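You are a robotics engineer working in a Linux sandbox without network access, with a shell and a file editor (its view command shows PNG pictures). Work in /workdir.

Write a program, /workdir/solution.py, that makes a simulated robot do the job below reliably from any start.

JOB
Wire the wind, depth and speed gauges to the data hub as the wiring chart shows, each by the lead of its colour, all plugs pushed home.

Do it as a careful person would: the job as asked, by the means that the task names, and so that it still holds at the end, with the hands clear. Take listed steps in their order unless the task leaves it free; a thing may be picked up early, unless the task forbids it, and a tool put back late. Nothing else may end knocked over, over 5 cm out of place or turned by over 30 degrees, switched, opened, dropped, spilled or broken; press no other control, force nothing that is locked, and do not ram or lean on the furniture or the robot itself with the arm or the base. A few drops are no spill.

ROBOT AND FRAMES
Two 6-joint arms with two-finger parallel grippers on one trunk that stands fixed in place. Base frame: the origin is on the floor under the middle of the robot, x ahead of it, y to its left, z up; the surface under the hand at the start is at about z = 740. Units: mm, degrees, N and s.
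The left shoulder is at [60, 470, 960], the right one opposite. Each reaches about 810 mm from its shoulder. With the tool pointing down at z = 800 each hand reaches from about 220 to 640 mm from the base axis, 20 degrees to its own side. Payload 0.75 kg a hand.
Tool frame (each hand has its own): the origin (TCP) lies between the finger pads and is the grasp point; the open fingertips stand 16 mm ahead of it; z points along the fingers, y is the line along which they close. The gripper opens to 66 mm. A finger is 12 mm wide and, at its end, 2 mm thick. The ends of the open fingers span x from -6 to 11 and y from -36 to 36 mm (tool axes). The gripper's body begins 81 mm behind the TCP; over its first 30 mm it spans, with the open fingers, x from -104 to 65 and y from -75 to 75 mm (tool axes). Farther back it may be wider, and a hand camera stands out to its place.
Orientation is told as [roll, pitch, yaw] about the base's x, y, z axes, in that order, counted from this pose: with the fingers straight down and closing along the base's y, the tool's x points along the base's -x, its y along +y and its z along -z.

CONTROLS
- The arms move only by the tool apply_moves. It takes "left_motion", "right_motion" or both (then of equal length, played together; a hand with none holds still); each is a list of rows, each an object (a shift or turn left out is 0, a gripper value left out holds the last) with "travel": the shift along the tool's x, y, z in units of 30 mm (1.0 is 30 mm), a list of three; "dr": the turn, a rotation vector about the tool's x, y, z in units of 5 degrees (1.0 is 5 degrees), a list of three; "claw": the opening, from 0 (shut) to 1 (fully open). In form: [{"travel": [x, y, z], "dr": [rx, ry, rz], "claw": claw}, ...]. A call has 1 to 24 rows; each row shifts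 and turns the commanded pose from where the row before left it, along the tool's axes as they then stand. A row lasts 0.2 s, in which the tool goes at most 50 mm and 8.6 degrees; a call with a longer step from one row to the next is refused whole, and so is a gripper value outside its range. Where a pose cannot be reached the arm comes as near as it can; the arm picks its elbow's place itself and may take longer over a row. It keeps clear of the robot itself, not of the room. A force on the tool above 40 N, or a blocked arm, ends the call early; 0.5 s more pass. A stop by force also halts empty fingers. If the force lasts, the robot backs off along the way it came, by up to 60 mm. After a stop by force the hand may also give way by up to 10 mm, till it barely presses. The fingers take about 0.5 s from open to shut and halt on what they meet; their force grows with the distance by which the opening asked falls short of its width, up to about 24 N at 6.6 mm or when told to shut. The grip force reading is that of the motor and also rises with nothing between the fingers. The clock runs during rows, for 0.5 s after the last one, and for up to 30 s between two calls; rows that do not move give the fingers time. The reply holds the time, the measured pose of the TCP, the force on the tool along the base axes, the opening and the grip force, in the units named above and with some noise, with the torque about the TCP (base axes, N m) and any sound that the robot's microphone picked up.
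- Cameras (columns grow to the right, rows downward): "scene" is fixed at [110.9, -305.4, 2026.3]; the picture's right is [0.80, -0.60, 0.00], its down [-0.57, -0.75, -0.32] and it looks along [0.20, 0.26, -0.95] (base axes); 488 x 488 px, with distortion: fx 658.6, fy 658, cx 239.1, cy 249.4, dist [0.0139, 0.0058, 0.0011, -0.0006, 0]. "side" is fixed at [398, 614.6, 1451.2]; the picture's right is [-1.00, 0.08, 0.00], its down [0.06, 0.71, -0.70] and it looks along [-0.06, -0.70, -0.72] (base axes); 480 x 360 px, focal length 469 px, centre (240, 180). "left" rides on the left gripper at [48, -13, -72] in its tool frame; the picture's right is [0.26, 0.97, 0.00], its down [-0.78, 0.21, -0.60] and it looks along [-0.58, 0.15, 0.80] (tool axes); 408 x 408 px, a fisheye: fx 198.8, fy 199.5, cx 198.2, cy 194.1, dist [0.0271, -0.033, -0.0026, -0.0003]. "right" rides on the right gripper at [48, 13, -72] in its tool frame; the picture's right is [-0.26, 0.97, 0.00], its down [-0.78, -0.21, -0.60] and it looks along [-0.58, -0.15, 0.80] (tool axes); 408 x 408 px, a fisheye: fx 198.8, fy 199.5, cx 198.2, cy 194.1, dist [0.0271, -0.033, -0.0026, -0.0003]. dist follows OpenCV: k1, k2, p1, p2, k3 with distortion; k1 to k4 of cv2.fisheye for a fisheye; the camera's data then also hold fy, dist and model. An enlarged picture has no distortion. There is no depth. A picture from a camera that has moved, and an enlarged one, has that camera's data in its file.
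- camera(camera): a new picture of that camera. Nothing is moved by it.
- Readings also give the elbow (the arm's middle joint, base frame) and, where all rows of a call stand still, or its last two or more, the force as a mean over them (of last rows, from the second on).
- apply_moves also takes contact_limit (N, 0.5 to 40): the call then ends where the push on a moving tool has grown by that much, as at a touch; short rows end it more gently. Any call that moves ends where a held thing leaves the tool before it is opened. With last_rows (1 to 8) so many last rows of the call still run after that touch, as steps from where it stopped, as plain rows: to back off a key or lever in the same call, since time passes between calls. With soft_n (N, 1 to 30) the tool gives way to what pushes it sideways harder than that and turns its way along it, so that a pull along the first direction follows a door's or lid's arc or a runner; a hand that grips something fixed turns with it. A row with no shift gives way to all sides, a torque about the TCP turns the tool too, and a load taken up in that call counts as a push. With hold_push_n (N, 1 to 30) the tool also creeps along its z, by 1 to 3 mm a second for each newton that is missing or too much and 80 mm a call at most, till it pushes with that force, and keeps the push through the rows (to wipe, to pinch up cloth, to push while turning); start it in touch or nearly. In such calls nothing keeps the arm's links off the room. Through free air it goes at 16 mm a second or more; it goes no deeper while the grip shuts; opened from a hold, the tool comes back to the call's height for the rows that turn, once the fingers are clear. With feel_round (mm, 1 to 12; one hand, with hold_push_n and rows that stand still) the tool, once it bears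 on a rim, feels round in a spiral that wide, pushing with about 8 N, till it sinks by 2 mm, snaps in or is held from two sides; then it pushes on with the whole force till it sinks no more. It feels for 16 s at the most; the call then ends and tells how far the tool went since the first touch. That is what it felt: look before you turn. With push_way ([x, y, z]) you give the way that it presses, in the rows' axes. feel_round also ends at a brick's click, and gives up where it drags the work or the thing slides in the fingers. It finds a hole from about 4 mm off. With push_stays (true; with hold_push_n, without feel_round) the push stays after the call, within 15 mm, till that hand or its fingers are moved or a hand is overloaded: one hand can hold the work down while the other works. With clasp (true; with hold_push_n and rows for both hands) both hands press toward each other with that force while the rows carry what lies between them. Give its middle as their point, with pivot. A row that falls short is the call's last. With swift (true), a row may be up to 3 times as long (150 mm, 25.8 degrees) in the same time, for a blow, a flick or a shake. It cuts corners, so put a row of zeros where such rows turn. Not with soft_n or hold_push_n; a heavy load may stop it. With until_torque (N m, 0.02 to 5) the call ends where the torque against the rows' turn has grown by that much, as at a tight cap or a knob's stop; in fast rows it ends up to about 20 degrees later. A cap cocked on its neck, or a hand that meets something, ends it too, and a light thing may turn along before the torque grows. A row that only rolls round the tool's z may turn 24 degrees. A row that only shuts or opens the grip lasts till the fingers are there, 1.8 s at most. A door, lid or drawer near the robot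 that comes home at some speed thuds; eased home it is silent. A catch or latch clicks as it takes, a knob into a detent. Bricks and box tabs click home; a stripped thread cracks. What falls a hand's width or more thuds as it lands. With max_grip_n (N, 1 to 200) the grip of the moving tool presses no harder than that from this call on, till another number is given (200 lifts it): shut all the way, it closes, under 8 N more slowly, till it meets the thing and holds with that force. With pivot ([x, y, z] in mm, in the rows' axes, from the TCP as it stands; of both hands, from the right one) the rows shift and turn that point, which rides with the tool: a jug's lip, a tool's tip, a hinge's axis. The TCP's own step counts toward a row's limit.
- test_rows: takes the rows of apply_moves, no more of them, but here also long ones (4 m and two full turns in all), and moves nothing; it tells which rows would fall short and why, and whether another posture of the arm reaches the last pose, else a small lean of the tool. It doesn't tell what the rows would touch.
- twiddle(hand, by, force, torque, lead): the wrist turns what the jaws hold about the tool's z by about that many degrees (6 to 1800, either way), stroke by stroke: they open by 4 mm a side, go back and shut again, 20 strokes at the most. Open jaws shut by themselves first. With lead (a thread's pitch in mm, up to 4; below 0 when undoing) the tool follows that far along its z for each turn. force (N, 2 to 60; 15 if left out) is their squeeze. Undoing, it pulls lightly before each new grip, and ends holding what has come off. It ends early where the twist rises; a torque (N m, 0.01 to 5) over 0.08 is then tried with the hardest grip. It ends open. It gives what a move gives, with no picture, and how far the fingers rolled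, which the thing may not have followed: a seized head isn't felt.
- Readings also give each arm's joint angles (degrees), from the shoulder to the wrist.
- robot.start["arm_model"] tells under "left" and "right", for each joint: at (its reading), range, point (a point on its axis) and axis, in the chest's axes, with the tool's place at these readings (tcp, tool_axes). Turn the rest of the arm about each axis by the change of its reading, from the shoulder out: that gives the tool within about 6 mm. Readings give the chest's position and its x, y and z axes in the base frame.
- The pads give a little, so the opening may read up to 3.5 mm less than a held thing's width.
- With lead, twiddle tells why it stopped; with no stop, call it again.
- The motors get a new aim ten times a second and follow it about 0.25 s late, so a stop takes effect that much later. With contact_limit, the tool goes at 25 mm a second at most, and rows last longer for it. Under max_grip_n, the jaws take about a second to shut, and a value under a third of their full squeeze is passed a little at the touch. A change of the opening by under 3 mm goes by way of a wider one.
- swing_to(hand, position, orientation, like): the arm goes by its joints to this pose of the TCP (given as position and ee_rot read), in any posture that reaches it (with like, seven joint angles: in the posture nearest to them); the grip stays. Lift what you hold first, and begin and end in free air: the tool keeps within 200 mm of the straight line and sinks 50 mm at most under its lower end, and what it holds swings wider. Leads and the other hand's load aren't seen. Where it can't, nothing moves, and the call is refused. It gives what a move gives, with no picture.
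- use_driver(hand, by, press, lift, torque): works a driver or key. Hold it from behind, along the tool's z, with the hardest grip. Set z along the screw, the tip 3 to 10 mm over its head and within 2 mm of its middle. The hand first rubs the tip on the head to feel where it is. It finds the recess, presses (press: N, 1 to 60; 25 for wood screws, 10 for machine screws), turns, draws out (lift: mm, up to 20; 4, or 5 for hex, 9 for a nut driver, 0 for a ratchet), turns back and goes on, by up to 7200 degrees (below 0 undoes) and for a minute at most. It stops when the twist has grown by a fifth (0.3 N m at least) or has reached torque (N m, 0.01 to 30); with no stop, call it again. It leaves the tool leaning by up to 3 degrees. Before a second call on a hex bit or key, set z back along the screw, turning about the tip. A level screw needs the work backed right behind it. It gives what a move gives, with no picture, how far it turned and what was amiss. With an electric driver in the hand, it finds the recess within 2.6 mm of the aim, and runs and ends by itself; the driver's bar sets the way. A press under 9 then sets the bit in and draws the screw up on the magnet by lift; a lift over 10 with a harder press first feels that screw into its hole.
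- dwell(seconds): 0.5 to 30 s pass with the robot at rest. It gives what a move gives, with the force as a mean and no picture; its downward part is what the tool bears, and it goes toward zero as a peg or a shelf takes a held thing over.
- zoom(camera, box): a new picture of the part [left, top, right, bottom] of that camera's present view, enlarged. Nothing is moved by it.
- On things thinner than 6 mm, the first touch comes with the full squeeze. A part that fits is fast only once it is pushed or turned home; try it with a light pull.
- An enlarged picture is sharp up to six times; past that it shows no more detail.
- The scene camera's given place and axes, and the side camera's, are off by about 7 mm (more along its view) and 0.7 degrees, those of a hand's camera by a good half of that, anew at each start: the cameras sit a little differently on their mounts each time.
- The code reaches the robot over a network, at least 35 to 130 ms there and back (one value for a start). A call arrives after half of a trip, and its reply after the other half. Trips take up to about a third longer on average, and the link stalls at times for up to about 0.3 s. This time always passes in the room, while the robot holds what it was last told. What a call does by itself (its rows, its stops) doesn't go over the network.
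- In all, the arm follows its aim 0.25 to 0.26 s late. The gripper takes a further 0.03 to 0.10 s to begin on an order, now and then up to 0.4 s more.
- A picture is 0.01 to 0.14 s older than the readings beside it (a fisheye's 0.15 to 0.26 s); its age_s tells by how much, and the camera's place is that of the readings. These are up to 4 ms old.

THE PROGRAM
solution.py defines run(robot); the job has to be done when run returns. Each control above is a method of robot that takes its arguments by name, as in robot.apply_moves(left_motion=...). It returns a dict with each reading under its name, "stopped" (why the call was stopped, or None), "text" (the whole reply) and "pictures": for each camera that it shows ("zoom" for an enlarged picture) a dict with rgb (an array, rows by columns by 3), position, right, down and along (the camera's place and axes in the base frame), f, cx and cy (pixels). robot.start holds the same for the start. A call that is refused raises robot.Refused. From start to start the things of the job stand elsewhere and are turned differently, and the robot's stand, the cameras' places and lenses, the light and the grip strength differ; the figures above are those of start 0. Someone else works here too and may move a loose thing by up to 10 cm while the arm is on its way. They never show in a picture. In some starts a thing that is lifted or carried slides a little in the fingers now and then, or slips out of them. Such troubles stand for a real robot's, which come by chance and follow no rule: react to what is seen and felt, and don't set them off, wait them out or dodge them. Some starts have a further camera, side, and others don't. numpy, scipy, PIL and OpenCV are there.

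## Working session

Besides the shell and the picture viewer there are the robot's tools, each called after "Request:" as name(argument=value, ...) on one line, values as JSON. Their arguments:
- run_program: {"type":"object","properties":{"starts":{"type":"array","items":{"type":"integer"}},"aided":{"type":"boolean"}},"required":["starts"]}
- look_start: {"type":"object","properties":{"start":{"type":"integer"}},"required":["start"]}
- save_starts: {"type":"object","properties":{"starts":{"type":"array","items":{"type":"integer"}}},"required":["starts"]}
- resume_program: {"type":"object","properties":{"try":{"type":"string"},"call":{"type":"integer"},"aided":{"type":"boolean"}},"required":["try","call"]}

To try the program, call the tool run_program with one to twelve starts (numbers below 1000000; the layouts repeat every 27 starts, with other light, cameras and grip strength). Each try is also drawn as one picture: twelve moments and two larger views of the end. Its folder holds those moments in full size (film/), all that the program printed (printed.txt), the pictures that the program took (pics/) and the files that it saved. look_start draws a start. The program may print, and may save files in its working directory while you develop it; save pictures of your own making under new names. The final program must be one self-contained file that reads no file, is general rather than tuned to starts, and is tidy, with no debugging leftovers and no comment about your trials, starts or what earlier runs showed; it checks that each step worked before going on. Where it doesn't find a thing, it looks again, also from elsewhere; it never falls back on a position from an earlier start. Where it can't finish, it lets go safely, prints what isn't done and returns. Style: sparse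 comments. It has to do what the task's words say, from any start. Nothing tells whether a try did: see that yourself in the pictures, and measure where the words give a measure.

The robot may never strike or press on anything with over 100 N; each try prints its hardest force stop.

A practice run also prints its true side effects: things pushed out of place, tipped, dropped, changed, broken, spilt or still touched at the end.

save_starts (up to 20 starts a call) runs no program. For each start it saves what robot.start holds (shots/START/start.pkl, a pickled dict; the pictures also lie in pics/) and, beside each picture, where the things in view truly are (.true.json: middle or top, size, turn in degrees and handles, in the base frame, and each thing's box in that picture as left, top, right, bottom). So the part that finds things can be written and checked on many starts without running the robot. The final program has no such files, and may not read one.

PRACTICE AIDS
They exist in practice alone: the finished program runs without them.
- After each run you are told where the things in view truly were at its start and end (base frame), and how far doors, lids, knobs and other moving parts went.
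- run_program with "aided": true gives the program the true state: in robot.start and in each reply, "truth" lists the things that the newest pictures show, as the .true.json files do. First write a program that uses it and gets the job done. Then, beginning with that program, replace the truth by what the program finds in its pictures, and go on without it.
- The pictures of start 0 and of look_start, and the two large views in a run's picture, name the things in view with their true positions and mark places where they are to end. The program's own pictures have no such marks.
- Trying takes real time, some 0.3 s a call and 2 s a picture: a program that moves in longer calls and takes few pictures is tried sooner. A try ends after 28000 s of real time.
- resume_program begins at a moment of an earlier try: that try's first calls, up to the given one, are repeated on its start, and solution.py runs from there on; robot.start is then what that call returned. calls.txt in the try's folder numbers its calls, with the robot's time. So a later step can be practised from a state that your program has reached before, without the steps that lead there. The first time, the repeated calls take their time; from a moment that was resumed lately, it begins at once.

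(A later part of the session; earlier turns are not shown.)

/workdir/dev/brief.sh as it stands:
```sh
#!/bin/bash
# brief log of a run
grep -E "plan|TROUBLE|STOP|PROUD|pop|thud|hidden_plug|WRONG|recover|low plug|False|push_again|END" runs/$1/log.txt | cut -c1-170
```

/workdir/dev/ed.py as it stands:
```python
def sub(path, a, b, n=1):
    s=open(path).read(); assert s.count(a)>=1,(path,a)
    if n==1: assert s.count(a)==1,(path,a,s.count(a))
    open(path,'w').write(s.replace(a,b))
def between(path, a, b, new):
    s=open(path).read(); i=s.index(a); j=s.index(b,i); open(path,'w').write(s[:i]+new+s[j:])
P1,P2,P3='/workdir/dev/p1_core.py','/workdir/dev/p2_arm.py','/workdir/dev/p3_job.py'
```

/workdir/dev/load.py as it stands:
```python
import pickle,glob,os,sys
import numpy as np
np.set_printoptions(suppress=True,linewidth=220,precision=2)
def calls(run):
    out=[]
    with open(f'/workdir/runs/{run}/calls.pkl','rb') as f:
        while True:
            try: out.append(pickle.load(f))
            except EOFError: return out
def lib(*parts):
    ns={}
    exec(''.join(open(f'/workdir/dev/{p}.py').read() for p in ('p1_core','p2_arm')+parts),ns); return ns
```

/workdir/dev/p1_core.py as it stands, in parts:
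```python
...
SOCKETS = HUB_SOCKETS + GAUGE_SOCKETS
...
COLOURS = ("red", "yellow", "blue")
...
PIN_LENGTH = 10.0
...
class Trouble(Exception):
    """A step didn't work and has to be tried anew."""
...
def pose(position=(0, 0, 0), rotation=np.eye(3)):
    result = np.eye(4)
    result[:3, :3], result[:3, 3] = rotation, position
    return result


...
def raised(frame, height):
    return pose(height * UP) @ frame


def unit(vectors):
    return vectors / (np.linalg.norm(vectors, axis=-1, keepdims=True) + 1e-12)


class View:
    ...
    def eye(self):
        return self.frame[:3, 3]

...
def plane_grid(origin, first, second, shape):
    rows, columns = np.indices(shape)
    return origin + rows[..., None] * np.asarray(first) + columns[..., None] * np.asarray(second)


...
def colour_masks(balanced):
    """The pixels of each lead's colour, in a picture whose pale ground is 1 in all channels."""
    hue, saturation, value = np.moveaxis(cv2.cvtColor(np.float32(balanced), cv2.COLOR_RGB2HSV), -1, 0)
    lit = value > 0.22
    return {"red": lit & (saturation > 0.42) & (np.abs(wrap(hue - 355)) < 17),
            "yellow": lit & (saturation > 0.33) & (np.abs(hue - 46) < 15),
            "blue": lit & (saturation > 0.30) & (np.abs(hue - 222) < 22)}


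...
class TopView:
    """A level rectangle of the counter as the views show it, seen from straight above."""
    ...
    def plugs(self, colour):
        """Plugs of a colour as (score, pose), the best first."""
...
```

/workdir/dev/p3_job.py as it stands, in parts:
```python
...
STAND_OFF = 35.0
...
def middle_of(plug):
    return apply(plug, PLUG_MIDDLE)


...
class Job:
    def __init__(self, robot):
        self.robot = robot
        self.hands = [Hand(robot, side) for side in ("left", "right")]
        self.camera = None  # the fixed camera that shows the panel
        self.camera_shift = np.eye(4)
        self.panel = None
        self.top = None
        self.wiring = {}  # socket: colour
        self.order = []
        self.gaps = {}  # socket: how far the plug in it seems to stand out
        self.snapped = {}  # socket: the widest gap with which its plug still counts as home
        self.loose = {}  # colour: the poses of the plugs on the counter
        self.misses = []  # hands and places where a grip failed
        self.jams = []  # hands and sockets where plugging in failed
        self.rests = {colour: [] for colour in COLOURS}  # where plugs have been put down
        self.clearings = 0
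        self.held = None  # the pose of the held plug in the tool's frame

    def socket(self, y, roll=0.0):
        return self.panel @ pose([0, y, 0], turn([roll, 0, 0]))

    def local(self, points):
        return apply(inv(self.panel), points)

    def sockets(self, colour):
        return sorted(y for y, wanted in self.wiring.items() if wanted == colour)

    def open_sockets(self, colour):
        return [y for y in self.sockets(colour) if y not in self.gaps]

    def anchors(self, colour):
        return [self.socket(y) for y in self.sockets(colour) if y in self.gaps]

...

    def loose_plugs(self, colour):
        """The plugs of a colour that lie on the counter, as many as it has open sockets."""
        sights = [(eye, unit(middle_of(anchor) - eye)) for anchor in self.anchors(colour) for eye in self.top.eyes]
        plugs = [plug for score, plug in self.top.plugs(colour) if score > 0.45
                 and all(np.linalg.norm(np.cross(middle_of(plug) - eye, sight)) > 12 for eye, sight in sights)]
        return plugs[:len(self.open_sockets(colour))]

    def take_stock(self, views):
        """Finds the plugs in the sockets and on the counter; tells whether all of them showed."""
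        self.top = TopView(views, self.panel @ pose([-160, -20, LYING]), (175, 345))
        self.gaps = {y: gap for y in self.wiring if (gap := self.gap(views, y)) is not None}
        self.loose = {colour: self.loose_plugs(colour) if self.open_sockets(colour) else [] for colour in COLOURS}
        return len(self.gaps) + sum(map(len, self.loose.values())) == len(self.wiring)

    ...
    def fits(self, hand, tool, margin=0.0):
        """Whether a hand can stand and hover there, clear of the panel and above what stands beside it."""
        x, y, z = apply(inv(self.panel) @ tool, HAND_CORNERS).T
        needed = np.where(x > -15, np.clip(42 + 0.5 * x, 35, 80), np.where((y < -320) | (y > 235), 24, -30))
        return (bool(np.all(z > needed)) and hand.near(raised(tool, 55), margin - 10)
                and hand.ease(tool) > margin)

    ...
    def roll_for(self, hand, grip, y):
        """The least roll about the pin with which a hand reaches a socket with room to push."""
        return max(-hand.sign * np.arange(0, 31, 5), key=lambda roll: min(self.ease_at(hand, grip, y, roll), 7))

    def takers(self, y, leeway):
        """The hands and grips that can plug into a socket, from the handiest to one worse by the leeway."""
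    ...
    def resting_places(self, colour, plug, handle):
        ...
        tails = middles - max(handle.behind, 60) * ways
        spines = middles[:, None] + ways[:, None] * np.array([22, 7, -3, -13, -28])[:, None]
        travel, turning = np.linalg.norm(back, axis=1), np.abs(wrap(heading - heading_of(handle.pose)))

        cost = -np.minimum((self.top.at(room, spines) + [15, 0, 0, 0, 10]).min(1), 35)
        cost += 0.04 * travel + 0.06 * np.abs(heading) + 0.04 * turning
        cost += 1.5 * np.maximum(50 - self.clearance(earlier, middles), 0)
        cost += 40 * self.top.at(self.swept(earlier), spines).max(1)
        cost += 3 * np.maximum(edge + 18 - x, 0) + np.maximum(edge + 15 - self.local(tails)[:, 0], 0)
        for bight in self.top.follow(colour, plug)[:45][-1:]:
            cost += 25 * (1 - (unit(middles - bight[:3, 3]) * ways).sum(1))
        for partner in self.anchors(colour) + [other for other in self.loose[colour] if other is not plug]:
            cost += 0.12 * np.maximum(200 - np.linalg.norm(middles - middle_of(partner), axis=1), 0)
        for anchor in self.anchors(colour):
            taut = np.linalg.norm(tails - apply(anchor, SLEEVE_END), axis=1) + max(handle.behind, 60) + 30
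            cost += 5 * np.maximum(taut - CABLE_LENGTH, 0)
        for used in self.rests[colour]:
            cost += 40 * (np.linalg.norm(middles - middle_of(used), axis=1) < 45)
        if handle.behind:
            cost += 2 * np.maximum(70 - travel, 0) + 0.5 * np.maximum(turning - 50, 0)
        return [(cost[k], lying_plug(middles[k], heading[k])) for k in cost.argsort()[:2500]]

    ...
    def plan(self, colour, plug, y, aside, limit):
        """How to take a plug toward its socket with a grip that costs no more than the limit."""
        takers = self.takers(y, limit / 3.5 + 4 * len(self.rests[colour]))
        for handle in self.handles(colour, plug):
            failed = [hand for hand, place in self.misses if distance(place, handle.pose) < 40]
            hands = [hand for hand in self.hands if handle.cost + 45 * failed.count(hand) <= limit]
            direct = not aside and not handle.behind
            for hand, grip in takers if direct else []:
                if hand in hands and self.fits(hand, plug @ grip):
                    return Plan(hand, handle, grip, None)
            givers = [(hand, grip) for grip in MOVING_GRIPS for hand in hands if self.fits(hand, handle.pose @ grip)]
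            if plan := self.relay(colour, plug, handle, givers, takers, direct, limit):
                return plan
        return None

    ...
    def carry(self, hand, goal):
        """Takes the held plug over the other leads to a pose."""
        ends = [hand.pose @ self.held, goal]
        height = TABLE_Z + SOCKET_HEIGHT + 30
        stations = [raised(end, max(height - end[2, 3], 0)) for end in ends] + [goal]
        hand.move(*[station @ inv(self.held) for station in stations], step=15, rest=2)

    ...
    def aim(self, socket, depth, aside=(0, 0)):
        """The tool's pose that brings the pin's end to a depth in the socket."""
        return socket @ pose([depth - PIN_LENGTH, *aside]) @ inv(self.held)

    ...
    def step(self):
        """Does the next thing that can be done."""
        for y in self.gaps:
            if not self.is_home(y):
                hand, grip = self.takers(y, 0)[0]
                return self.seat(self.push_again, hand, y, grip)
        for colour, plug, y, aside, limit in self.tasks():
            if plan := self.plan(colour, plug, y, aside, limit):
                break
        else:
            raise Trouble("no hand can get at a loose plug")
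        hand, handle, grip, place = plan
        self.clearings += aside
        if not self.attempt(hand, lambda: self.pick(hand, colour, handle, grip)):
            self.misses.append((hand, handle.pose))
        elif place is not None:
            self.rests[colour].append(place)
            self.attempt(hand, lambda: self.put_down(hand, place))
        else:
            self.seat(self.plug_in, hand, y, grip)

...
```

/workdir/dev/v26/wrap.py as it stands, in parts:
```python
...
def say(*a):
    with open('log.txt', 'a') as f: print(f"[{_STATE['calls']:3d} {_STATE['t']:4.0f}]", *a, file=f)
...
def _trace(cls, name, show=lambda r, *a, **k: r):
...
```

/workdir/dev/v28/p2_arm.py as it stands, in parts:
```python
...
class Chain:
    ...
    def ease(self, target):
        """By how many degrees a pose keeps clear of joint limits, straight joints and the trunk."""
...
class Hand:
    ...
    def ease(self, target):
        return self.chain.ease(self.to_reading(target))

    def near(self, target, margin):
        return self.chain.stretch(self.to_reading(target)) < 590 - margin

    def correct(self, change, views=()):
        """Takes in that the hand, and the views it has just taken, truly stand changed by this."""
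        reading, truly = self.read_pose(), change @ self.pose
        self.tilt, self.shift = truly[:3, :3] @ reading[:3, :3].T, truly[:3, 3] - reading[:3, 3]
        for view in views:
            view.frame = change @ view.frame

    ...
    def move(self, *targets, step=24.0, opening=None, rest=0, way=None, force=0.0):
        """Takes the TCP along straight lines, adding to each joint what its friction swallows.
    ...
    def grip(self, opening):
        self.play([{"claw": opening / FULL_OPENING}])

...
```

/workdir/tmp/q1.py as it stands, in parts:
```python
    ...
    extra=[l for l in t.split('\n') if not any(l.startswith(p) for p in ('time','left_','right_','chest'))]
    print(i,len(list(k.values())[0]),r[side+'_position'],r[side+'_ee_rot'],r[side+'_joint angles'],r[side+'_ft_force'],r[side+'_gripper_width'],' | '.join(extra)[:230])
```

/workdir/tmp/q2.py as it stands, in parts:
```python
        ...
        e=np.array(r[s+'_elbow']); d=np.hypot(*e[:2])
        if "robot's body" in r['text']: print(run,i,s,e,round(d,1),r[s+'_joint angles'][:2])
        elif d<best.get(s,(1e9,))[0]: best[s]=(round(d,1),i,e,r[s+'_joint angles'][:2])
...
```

```bash
cd /workdir; cat > tmp/t.py <<'E'
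import sys,re; sys.path.insert(0,'dev')
from load import *
import collections
kinds=collections.Counter()
for run in sorted(glob.glob('runs/02[6-9]_*')):
    name=run[5:]
    if not os.path.exists(run+'/calls.pkl'): continue
    for k,(n,kw,r) in enumerate(calls(name)):
        for l in (r.get('text') or '').split('\n'):
            if re.match(r'(time|left_|right_|chest)',l) or 'joints allow' in l or not l.strip(): continue
            kinds[re.sub(r'[-\d.]+','#',l)[:150]]+=1
            if 'reach' in l or 'short' in l:
                side='left' if l.startswith('left') else 'right'
                print(name,k+1,r[side+'_position'],r[side+'_ee_rot'],r[side+'_joint angles'],r[side+'_elbow'],'\n      ',l[45:220])
for k,v in kinds.most_common(): print(v,k)
print([k for k in r])
E
python3 tmp/t.py | cut -c1-230
```

```text
029_start23 240 [258.4, 49.8, 773.1] [-0.6, -26.2, 81.5] [70.1, 52.8, 0.0, 65.4, -12.7, 85.1, 155.2] [153.1, 212.0, 1094.1] 
       the arm can: row 2 (row 2: the arm would meet the robot's body; short by 4.0 mm and 0.0 degrees)
2668 # times; it has an f, cx and cy of its own
883 taken
571 head pan, tilt: [#, #]
141 heard: snap
2 stopped in row # (left hand): the held thing left the tool; the commanded pose is now the measured one
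1 stopped in row # (right hand): the held thing left the tool; the commanded pose is now the measured one
1 left hand out of reach, approached as far as the arm can: row # (row #: the arm would meet the robot's body; short by # mm and # degrees)
['stopped', 'text', '1.75 times; it has an f, cx and cy of its own', 'pictures']
```

```bash
cd /workdir; cat > tmp/t.py <<'E'
import cv2,numpy as np,glob
np.set_printoptions(suppress=True,precision=2,linewidth=200)
for f in ['runs/029_start117/dbg/top096.png','runs/029_start117/dbg/top118.png','runs/029_start117/dbg/top315.png','runs/029_start113/dbg/top096.png','runs/027_start161/dbg/top058.png','runs/027_start182/dbg/top058.png','runs/029_start3/dbg/top038.png','runs/029_start23/dbg/top038.png']:
    im=cv2.imread(f)
    if im is None: print(f,'none'); continue
    rgb=np.float32(im[...,::-1])/180
    h,s,v=np.moveaxis(cv2.cvtColor(rgb,cv2.COLOR_RGB2HSV),-1,0)
    roi=np.zeros(h.shape,bool); roi[20:215,105:500]=True
    m=roi&(s>0.2)&(h>25)&(h<80)&(v>0.6)
    core=cv2.erode(np.uint8(m),np.ones((5,5)))>0
    print(f,core.sum(),'hue',np.percentile(h[core],[5,25,50,75,95]),'sat',np.percentile(s[core],[5,25,50,75,95]),'val',np.percentile(v[core],[5,50,95]),'ground',np.median(rgb[roi],0),'sat',np.percentile(s[roi],[50,75]))
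E
python3 tmp/t.py; python3 - <<'E'
import sys; sys.path.insert(0,'/workdir/dev')
from load import *
import cv2
cs=calls('029_start117')
ims=[]
for k in range(74,97):
    n,kw,r=cs[k]
    if n in('camera','zoom'):
        p=list(r['pictures'].values())[0]['rgb']; ims.append(cv2.resize(p,(250,250)))
ims=ims[:18]+[np.zeros_like(ims[0])]*(18-len(ims[:18]))
cv2.imwrite('/workdir/tmp/a.png',np.vstack([np.hstack(ims[i:i+6]) for i in (0,6,12)])[...,::-1])
E
```

```text
runs/029_start117/dbg/top096.png 525 hue [45.67 56.07 63.48 65.71 66.95] sat [0.28 0.32 0.39 0.53 0.71] val [0.93 1.09 1.11] ground [0.96 0.98 0.9 ] sat [0.08 0.09]
runs/029_start117/dbg/top118.png 197 hue [45.22 48.87 53.28 58.46 62.43] sat [0.35 0.4  0.57 0.63 0.7 ] val [0.95 1.13 1.16] ground [0.96 0.98 0.9 ] sat [0.08 0.09]
runs/029_start117/dbg/top315.png 510 hue [44.52 49.88 53.9  64.56 66.21] sat [0.32 0.36 0.44 0.51 0.71] val [0.89 1.05 1.16] ground [0.96 0.98 0.9 ] sat [0.08 0.09]
runs/029_start113/dbg/top096.png 591 hue [45.   48.73 50.87 52.58 58.16] sat [0.4  0.44 0.51 0.61 0.68] val [0.87 1.12 1.18] ground [0.97 0.99 0.91] sat [0.08 0.09]
runs/027_start161/dbg/top058.png 375 hue [42.14 43.43 44.   45.4  47.09] sat [0.64 0.68 0.75 0.79 0.82] val [0.97 1.29 1.41] ground [0.97 0.98 0.9 ] sat [0.08 0.09]
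runs/027_start182/dbg/top058.png 428 hue [43.81 45.55 47.96 50.16 51.43] sat [0.4  0.51 0.55 0.59 0.69] val [0.87 1.18 1.3 ] ground [0.98 0.99 0.92] sat [0.08 0.09]
runs/029_start3/dbg/top038.png 315 hue [43.6  44.82 45.9  49.41 50.86] sat [0.56 0.6  0.74 0.79 0.81] val [0.89 1.22 1.29] ground [0.95 0.96 0.87] sat [0.09 0.11]
runs/029_start23/dbg/top038.png 197 hue [43.78 44.23 44.49 44.92 47.32] sat [0.67 0.72 0.77 0.79 0.82] val [1.22 1.31 1.37] ground [0.97 0.98 0.91] sat [0.08 0.08]
```

View /workdir/tmp/a.png

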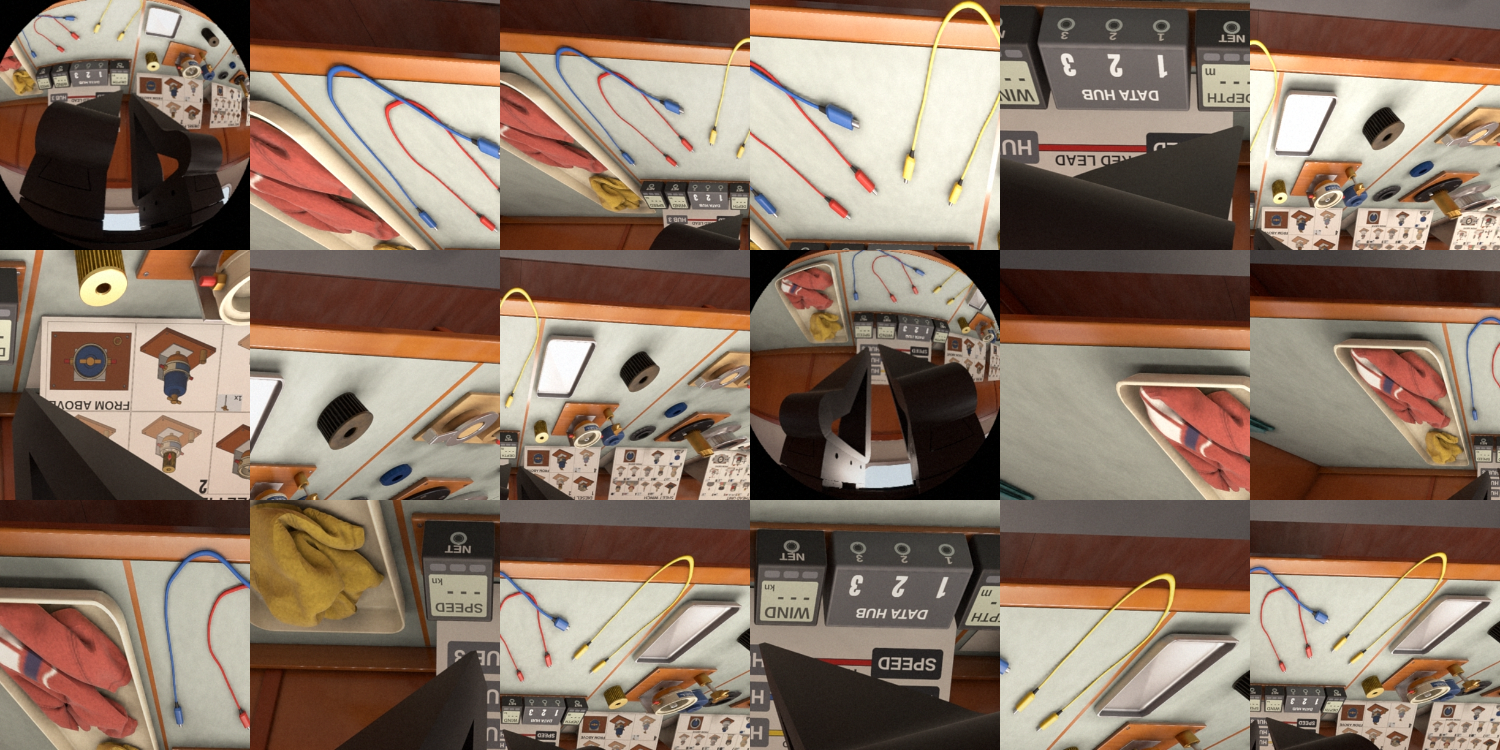

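```bash
cd /workdir; cat > tmp/e.py <<'E'
import sys; sys.path.insert(0,'dev')
from ed import *
sub(P1,'''    lit = value > 0.22
''','''    lit = value > 0.22
    glaring = (value > 0.95) & (saturation > 0.25) & (np.abs(hue - 62) < 11)
''')
sub(P1,'''"yellow": lit & (saturation > 0.33) & (np.abs(hue - 46) < 15),''','''"yellow": lit & (saturation > 0.33) & (np.abs(hue - 46) < 15) | glaring,''')
sub(P3,'cost += 3 * np.maximum(edge + 18 - x, 0) +','cost += 2 * np.maximum(edge + 35 - x, 0) +')
sub(P3,'self.takers(y, limit / 3.5 + 4 * len(self.rests[colour]))','self.takers(y, limit / 3.5 + 4 * len(self.rests[y]))')
sub(P3,'self.rests = {colour: [] for colour in COLOURS}  # where plugs have been put down','self.rests = {y: [] for y in SOCKETS}  # socket: where its plug has been put down on the way')
sub(P3,'self.rests[colour].append(place)','self.rests[y] += [] if aside else [place]')
sub(P3,'for used in self.rests[colour]:','for used in [place for socket in self.sockets(colour) for place in self.rests[socket]]:')
E
python3 tmp/e.py; ls -t tmp/*.py dev/*.py | head -30
```

```text
dev/p3_job.py
dev/p1_core.py
tmp/e.py
tmp/t.py
dev/wrap2.py
dev/p2_arm.py
tmp/s1.py
tmp/z9.py
dev/short.py
dev/wrap.py
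tmp/z8.py
tmp/z6.py
tmp/z7.py
tmp/z5.py
tmp/z4.py
dev/replay.py
dev/ed.py
tmp/z3.py
tmp/z2.py
tmp/z1.py
tmp/q8.py
tmp/q7.py
tmp/q6.py
tmp/q5.py
tmp/q4.py
tmp/q3.py
tmp/q2.py
tmp/q1.py
dev/fake.py
dev/old_p3.py
```

```bash
cd /workdir; cat > tmp/e.py <<'E'
import sys; sys.path.insert(0,'dev')
from ed import *
sub(P3,'len(self.rests[y]))','len(self.rests[colour]))')
sub(P3,'self.rests = {y: [] for y in SOCKETS}  # socket: where its plug has been put down on the way','self.rests = {colour: [] for colour in COLOURS}  # where plugs were put down on their way')
sub(P3,'self.rests[y] += [] if aside else [place]','self.rests[colour] += [] if aside else [place]')
sub(P3,'for used in [place for socket in self.sockets(colour) for place in self.rests[socket]]:','for used in self.rests[colour]:')
E
python3 tmp/e.py; cat > tmp/t.py <<'E'
import cv2,numpy as np,glob
res=[]
for f in sorted(glob.glob('runs/02[5-9]_*/dbg/top*.png')):
    rgb=np.float32(cv2.imread(f)[...,::-1])/180
    h,s,v=np.moveaxis(cv2.cvtColor(rgb,cv2.COLOR_RGB2HSV),-1,0)
    old=(v>.22)&(s>.33)&(abs(h-46)<15); new=(v>.95)&(s>.25)&(abs(h-62)<11)
    res.append(((new&~old).sum(),f,old,new,rgb))
res.sort(key=lambda r:-r[0]); seen=set(); ims=[]
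for n,f,old,new,rgb in res:
    r=f.split('/')[1]
    if r in seen: continue
    seen.add(r); print(n,f)
    im=np.uint8(np.clip(rgb*150,0,255)); im[new&~old]=(255,0,255); ims.append(im)
    if len(ims)==6: break
cv2.imwrite('tmp/a.png',np.vstack([np.hstack(ims[i:i+2]) for i in (0,2,4)])[...,::-1])
E
python3 tmp/t.py; cat tmp/z9.py | head -40; head -30 tmp/z8.py
```

```text
768 runs/029_start117/dbg/top096.png
723 runs/028_start21/dbg/top188.png
500 runs/029_start21/dbg/top169.png
451 runs/025_start14/dbg/top065.png
272 runs/028_start17/dbg/top253.png
177 runs/027_start10/dbg/top228.png
import sys; sys.path.insert(0,'dev')
from load import *
L=lib('p3_job'); globals().update(L)
import json
bad=[];errs=[]
for f in sorted(glob.glob('shots/*/start.pkl'))[int(sys.argv[1])::2]:
    s=pickle.load(open(f,'rb')); n=f.split('/')[1]
    r=spot_panel(View(s['pictures']['scene']),pose([500,50,782]),(140,240))
    e=None if r is None else (r[0,3]-525, min((r[1,3]-y for y in (2,52,102,152)),key=abs), heading_of(r))
    if e is None or abs(e[0])>22 or abs(e[1])>22 or abs(e[2])>4: bad.append((n,None if e is None else np.round(e)))
print(bad)
import sys; sys.path.insert(0,'dev')
from load import *
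L=lib('p3_job'); globals().update(L)
class R: pass
r=R(); r.start=pickle.load(open('shots/14/start.pkl','rb'))
for side in ('left','right'):
  h=Hand(r,side)
  for back,aside,height,pitch in [(300,170,360,29),(300,130,360,26),(300,130,360,23),(270,130,360,23),(300,130,400,23),(330,130,380,26),(270,130,400,20),(250,130,330,23),(230,80,310,55),(190,80,270,60),(270,80,330,50),(230,80,310,48)]:
    st=tool_pose([-back,aside*h.sign-30,height],pitch=pitch)@level_pose([0,0,0],90-heading_of(h.mount))
    e=[round(h.ease(pose([x,y,782])@st)) for x in (515,535) for y in (0,155)]
    v=View(h.lens); v.frame=st@h.mount
    xs=np.arange(-330,0,5.)
    near=[xs[v.inside(v.project(np.stack([xs,0*xs+y*h.sign-20,0*xs-34],1)))&(np.linalg.norm(v.project(np.stack([xs,0*xs+y*h.sign-20,0*xs-34],1))-v.centre,axis=1)<232)].min() for y in (0,100,200,280)]
    tip=v.project(apply(st,FINGERTIP+[[0,14,0],[0,-14,0]]))[:,1].min()
    top=v.project(DISPLAYS+27*DISPLAY_UP)[:,1].max(); ch=v.project(CHART_FOOT+260*CHART_UP+[0,-50,0])[1]; low=v.project(DISPLAYS-27*DISPLAY_UP)[:,1].min()
    print(side,back,aside,height,pitch,'ease',e,'near',np.array(near),'finger margin deg',round((tip-top)/3.47,1),'chart',round((tip-ch)/3.47,1),'low',round(low/3.47),v.eye.round())
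```

View /workdir/tmp/a.png

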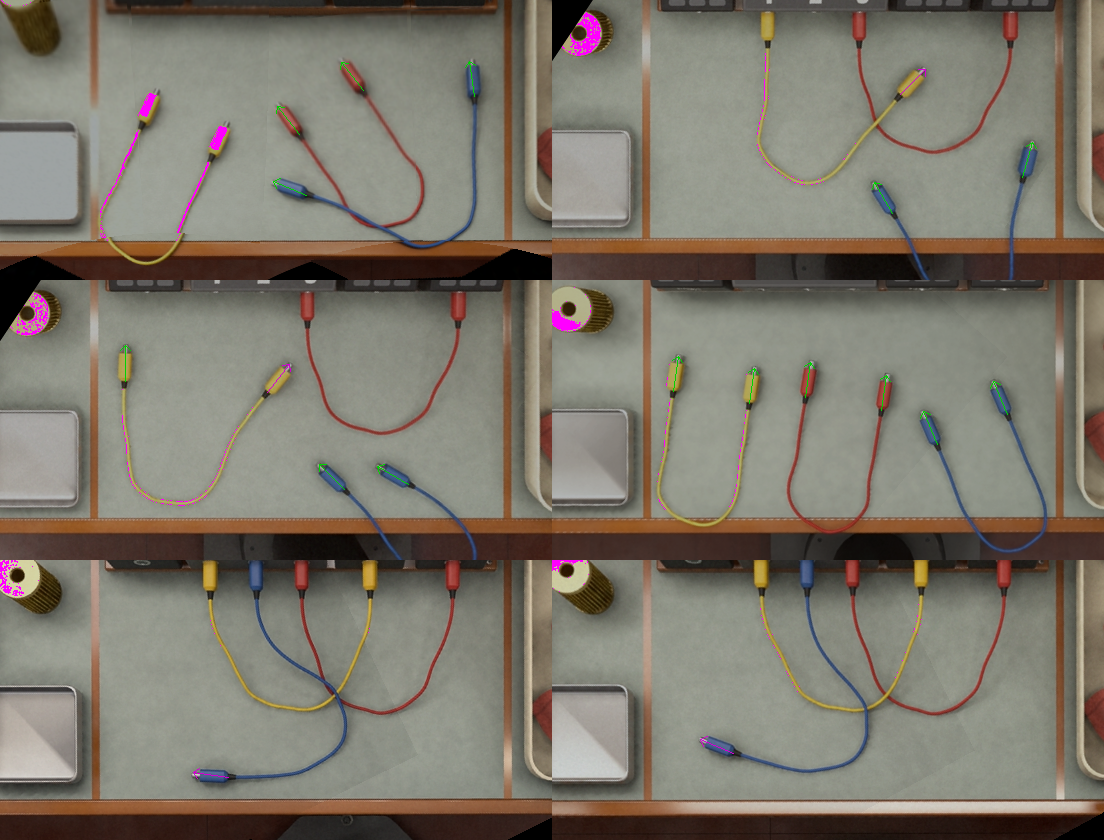

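```bash
cd /workdir; cat > tmp/t.py <<'E'
import sys; sys.path.insert(0,'dev')
from load import *
L=lib('p3_job'); globals().update(L)
seen={}
for f in sorted(glob.glob('runs/02[4-9]_*/dbg/top*.png')): seen.setdefault(f.split('/')[1],[]).append(f)
out=[]
for r,fs in seen.items():
  for f in (fs[0],fs[-1]):
    rgb=np.float32(cv2.imread(f)[::-1,::-1,::-1])/180
    if rgb.shape[:2]!=(280,552): continue
    rgb=np.ascontiguousarray(rgb[150:,440:])
    t=TopView.__new__(TopView); t.frame=np.eye(4); t.rgb=rgb
    t.grid=plane_grid([0,0,0],[1.25,0,0],[0,1.25,0],rgb.shape[:2]); t.eyes=np.array([[-100,-300,1100.]]); t.source=np.zeros(rgb.shape[:2],int)
    t.masks=colour_masks(rgb); t.dark=np.float32(np.clip(2.2-4*rgb.max(2),0,1))
    ps=[(round(s,2),middle_of(p)[:2].round()) for s,p in t.plugs('yellow') if middle_of(p)[1]>55]
    if ps: out.append((ps[0][0],f,ps[0][1]))
for o in sorted(out,key=lambda o:-o[0])[:12]: print(o)
E
python3 tmp/t.py
```

```text
(0.45, 'runs/025_start14/dbg/top065.png', array([135.,  80.]))
(0.45, 'runs/025_start14/dbg/top065.png', array([135.,  80.]))
(0.45, 'runs/028_start21/dbg/top038.png', array([112., 109.]))
(0.45, 'runs/029_start21/dbg/top038.png', array([112., 109.]))
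(0.45, 'runs/029_start21/dbg/top300.png', array([112., 109.]))
(0.44, 'runs/028_start17/dbg/top288.png', array([106.,  94.]))
(0.43, 'runs/024_start14/dbg/top039.png', array([110.,  80.]))
(0.43, 'runs/024_start14/dbg/top039.png', array([110.,  80.]))
(0.43, 'runs/027_start10/dbg/top038.png', array([135.,  79.]))
(0.43, 'runs/028_start17/dbg/top038.png', array([106.,  92.]))
(0.43, 'runs/028_start21/dbg/top531.png', array([112., 110.]))
(0.43, 'runs/028_start22/dbg/top038.png', array([106.,  94.]))
```

```bash
cd /workdir; cat > tmp/e.py <<'E'
import sys; sys.path.insert(0,'dev')
from ed import *
between(P3,'    def loose_plugs(self','    def take_stock','''    def loose_plugs(self, colour):
        """The plugs of a colour that lie on the counter, as many as it has open sockets."""
        sights = [(eye, unit(middle_of(anchor) - eye)) for anchor in self.anchors(colour) for eye in self.top.eyes]
        plugs = []
        for score, plug in self.top.plugs(colour):
            seated = any(np.linalg.norm(np.cross(middle_of(plug) - eye, sight)) < 12 for eye, sight in sights)
            among_other_things = not FREE_WIDTH[0] < self.local(middle_of(plug))[1] < FREE_WIDTH[1]
            if not seated and score > (0.62 if among_other_things else 0.45):
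                plugs.append(plug)
        return plugs[:len(self.open_sockets(colour))]

''')
sub(P3,'np.where((y < -320) | (y > 235), 24, -30))','np.where((y < FREE_WIDTH[0]) | (y > FREE_WIDTH[1]), 24, -30))')
sub(P3,'''LYING = ''','''FREE_WIDTH = (-320.0, 235.0)  # of the counter before the panel, in the panel's frame
LYING = ''')
E
python3 tmp/e.py; cat dev/build.py; cat dev/short.py; grep -n "fits(self" -A7 dev/p3_job.py
```

```text
import sys
parts = ['p1_core', 'p2_arm'] + sys.argv[1:]
open('/workdir/solution.py', 'w').write(''.join(open(f'/workdir/dev/{p}.py').read() for p in parts))
compile(open('/workdir/solution.py').read(), 'solution.py', 'exec')


def _short(j):
    j.panel = j.find_panel()
    for hand in j.hands:
        j.clear_view(); j.attempt(hand, lambda: j.prepare(hand))
    j.clear_view(); j.wiring = _W
    for st in CHART_LOOKOUTS[:2]:
        for hand in j.hands:
            try: say(read_wiring(j.hand_view(hand, *st), j.panel) == _W)
            except Trouble as e: say('chart', e)
    for o in j.overviews():
        try:
            v = o(); j.take_stock(v)
        except Trouble as e: say('over', e)
Job.work = _short
_r1 = run
def run(robot):
    import io, contextlib
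    with contextlib.redirect_stdout(io.StringIO()): _r1(robot)
    print(_STATE.get('troubles', 0))
204:    def fits(self, hand, tool, margin=0.0):
205-        """Whether a hand can stand and hover there, clear of the panel and above what stands beside it."""
206-        x, y, z = apply(inv(self.panel) @ tool, HAND_CORNERS).T
207-        needed = np.where(x > -15, np.clip(42 + 0.5 * x, 35, 80), np.where((y < FREE_WIDTH[0]) | (y > FREE_WIDTH[1]), 24, -30))
208-        return (bool(np.all(z > needed)) and hand.near(raised(tool, 55), margin - 10)
209-                and hand.ease(tool) > margin)
210-
211-    def ease_at(self, hand, grip, y, roll):
```

```bash
cd /workdir; cat > tmp/e.py <<'E'
import sys; sys.path.insert(0,'dev')
from ed import *
sub(P3,'''        needed = np.where(x > -15, np.clip(42 + 0.5 * x, 35, 80), np.where((y < FREE_WIDTH[0]) | (y > FREE_WIDTH[1]), 24, -30))
        return (bool(np.all(z > needed)) and hand.near(raised(tool, 55), margin - 10)
                and hand.ease(tool) > margin)
''','''        beside = (y < FREE_WIDTH[0]) | (y > FREE_WIDTH[1])
        needed = np.where(x > -15, np.clip(42 + 0.5 * x, 35, 80), np.where(beside, 24, -30))
        return bool(np.all(z > needed)) and hand.near(raised(tool, 55), margin - 10) and hand.ease(tool) > margin
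''')
E
python3 tmp/e.py; cat > dev/faults.py <<'E'


# ================================================================ FAULTS
_rng = np.random.default_rng()
_F = {'push': 0, 'line': 0, 'hide': 0, 'rec': 0, 'pick': 0}
_when = dict(zip(('half', 'shift', 'drop'), _rng.permutation(5)[:3] + 1))
_ph0 = Job.push_home
def _ph(j, hand, socket):
    if not _F.get('again'):
        _F['push'] += 1
        if _F['push'] == _when['half']:
            say('FAULT half pushed')
            hand.move(j.aim(socket, 7), step=1.0, rest=3, way=socket[:3, 0], force=3)
            hand.move(hand.pose, rest=2)
            return True
    return _ph0(j, hand, socket)
Job.push_home = _ph
_pa0 = Job.push_again
def _pa(j, *a):
    _F['again'] = True
    try: return _pa0(j, *a)
    finally: _F['again'] = False
Job.push_again = _pa
_pi0 = Job.plug_in
def _pi(j, hand, y, grip):
    _F['line'] += 1
    if _F['line'] == _when['shift']:
        d = _rng.choice([-1, 1]) * 13
        say('FAULT shift', d); hand.correct(pose([0, d, 3]))
    if _F['line'] == _when['drop']:
        say('FAULT drop')
        j.carry(hand, j.socket(y, j.roll_for(hand, grip, y)) @ pose([-STAND_OFF - PIN_LENGTH, 0, 0]))
        hand.grip(24); hand.grip(0)
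        _F['rec'] = 1
    return _pi0(j, hand, y, grip)
Job.plug_in = _pi
_rc0 = Job.recover
def _rc(j, hand):
    if _F['rec'] == 1:
        _F['rec'] = 2; say('FAULT recover'); raise Trouble('injected')
    return _rc0(j, hand)
Job.recover = _rc
_lp0 = Job.loose_plugs
def _lp(j, colour):
    if len(j.gaps) in (3, 5) and j.anchors(colour) and _F['hide'] < len(j.misses) + 99 and not _F.get('hidden'):
        say('FAULT hide', colour); return []
    return _lp0(j, colour)
Job.loose_plugs = _lp
_hp0 = Job.hidden_plug
def _hp(j, c):
    _F['hidden'] = True
    return _hp0(j, c)
Job.hidden_plug = _hp
_trace(Hand, 'find_ring', lambda r, h, *a: f"shift {h.shift}")
_trace(Hand, 'retreat', lambda r, h, *a: f"{h.pose[:3, 3]}")
E
python3 dev/build.py p3_job wrap wrap2 faults; sed -i 's/|END"/|END|FAULT|find_ring|retreat"/' dev/brief.sh
```

```text
(no output)
```

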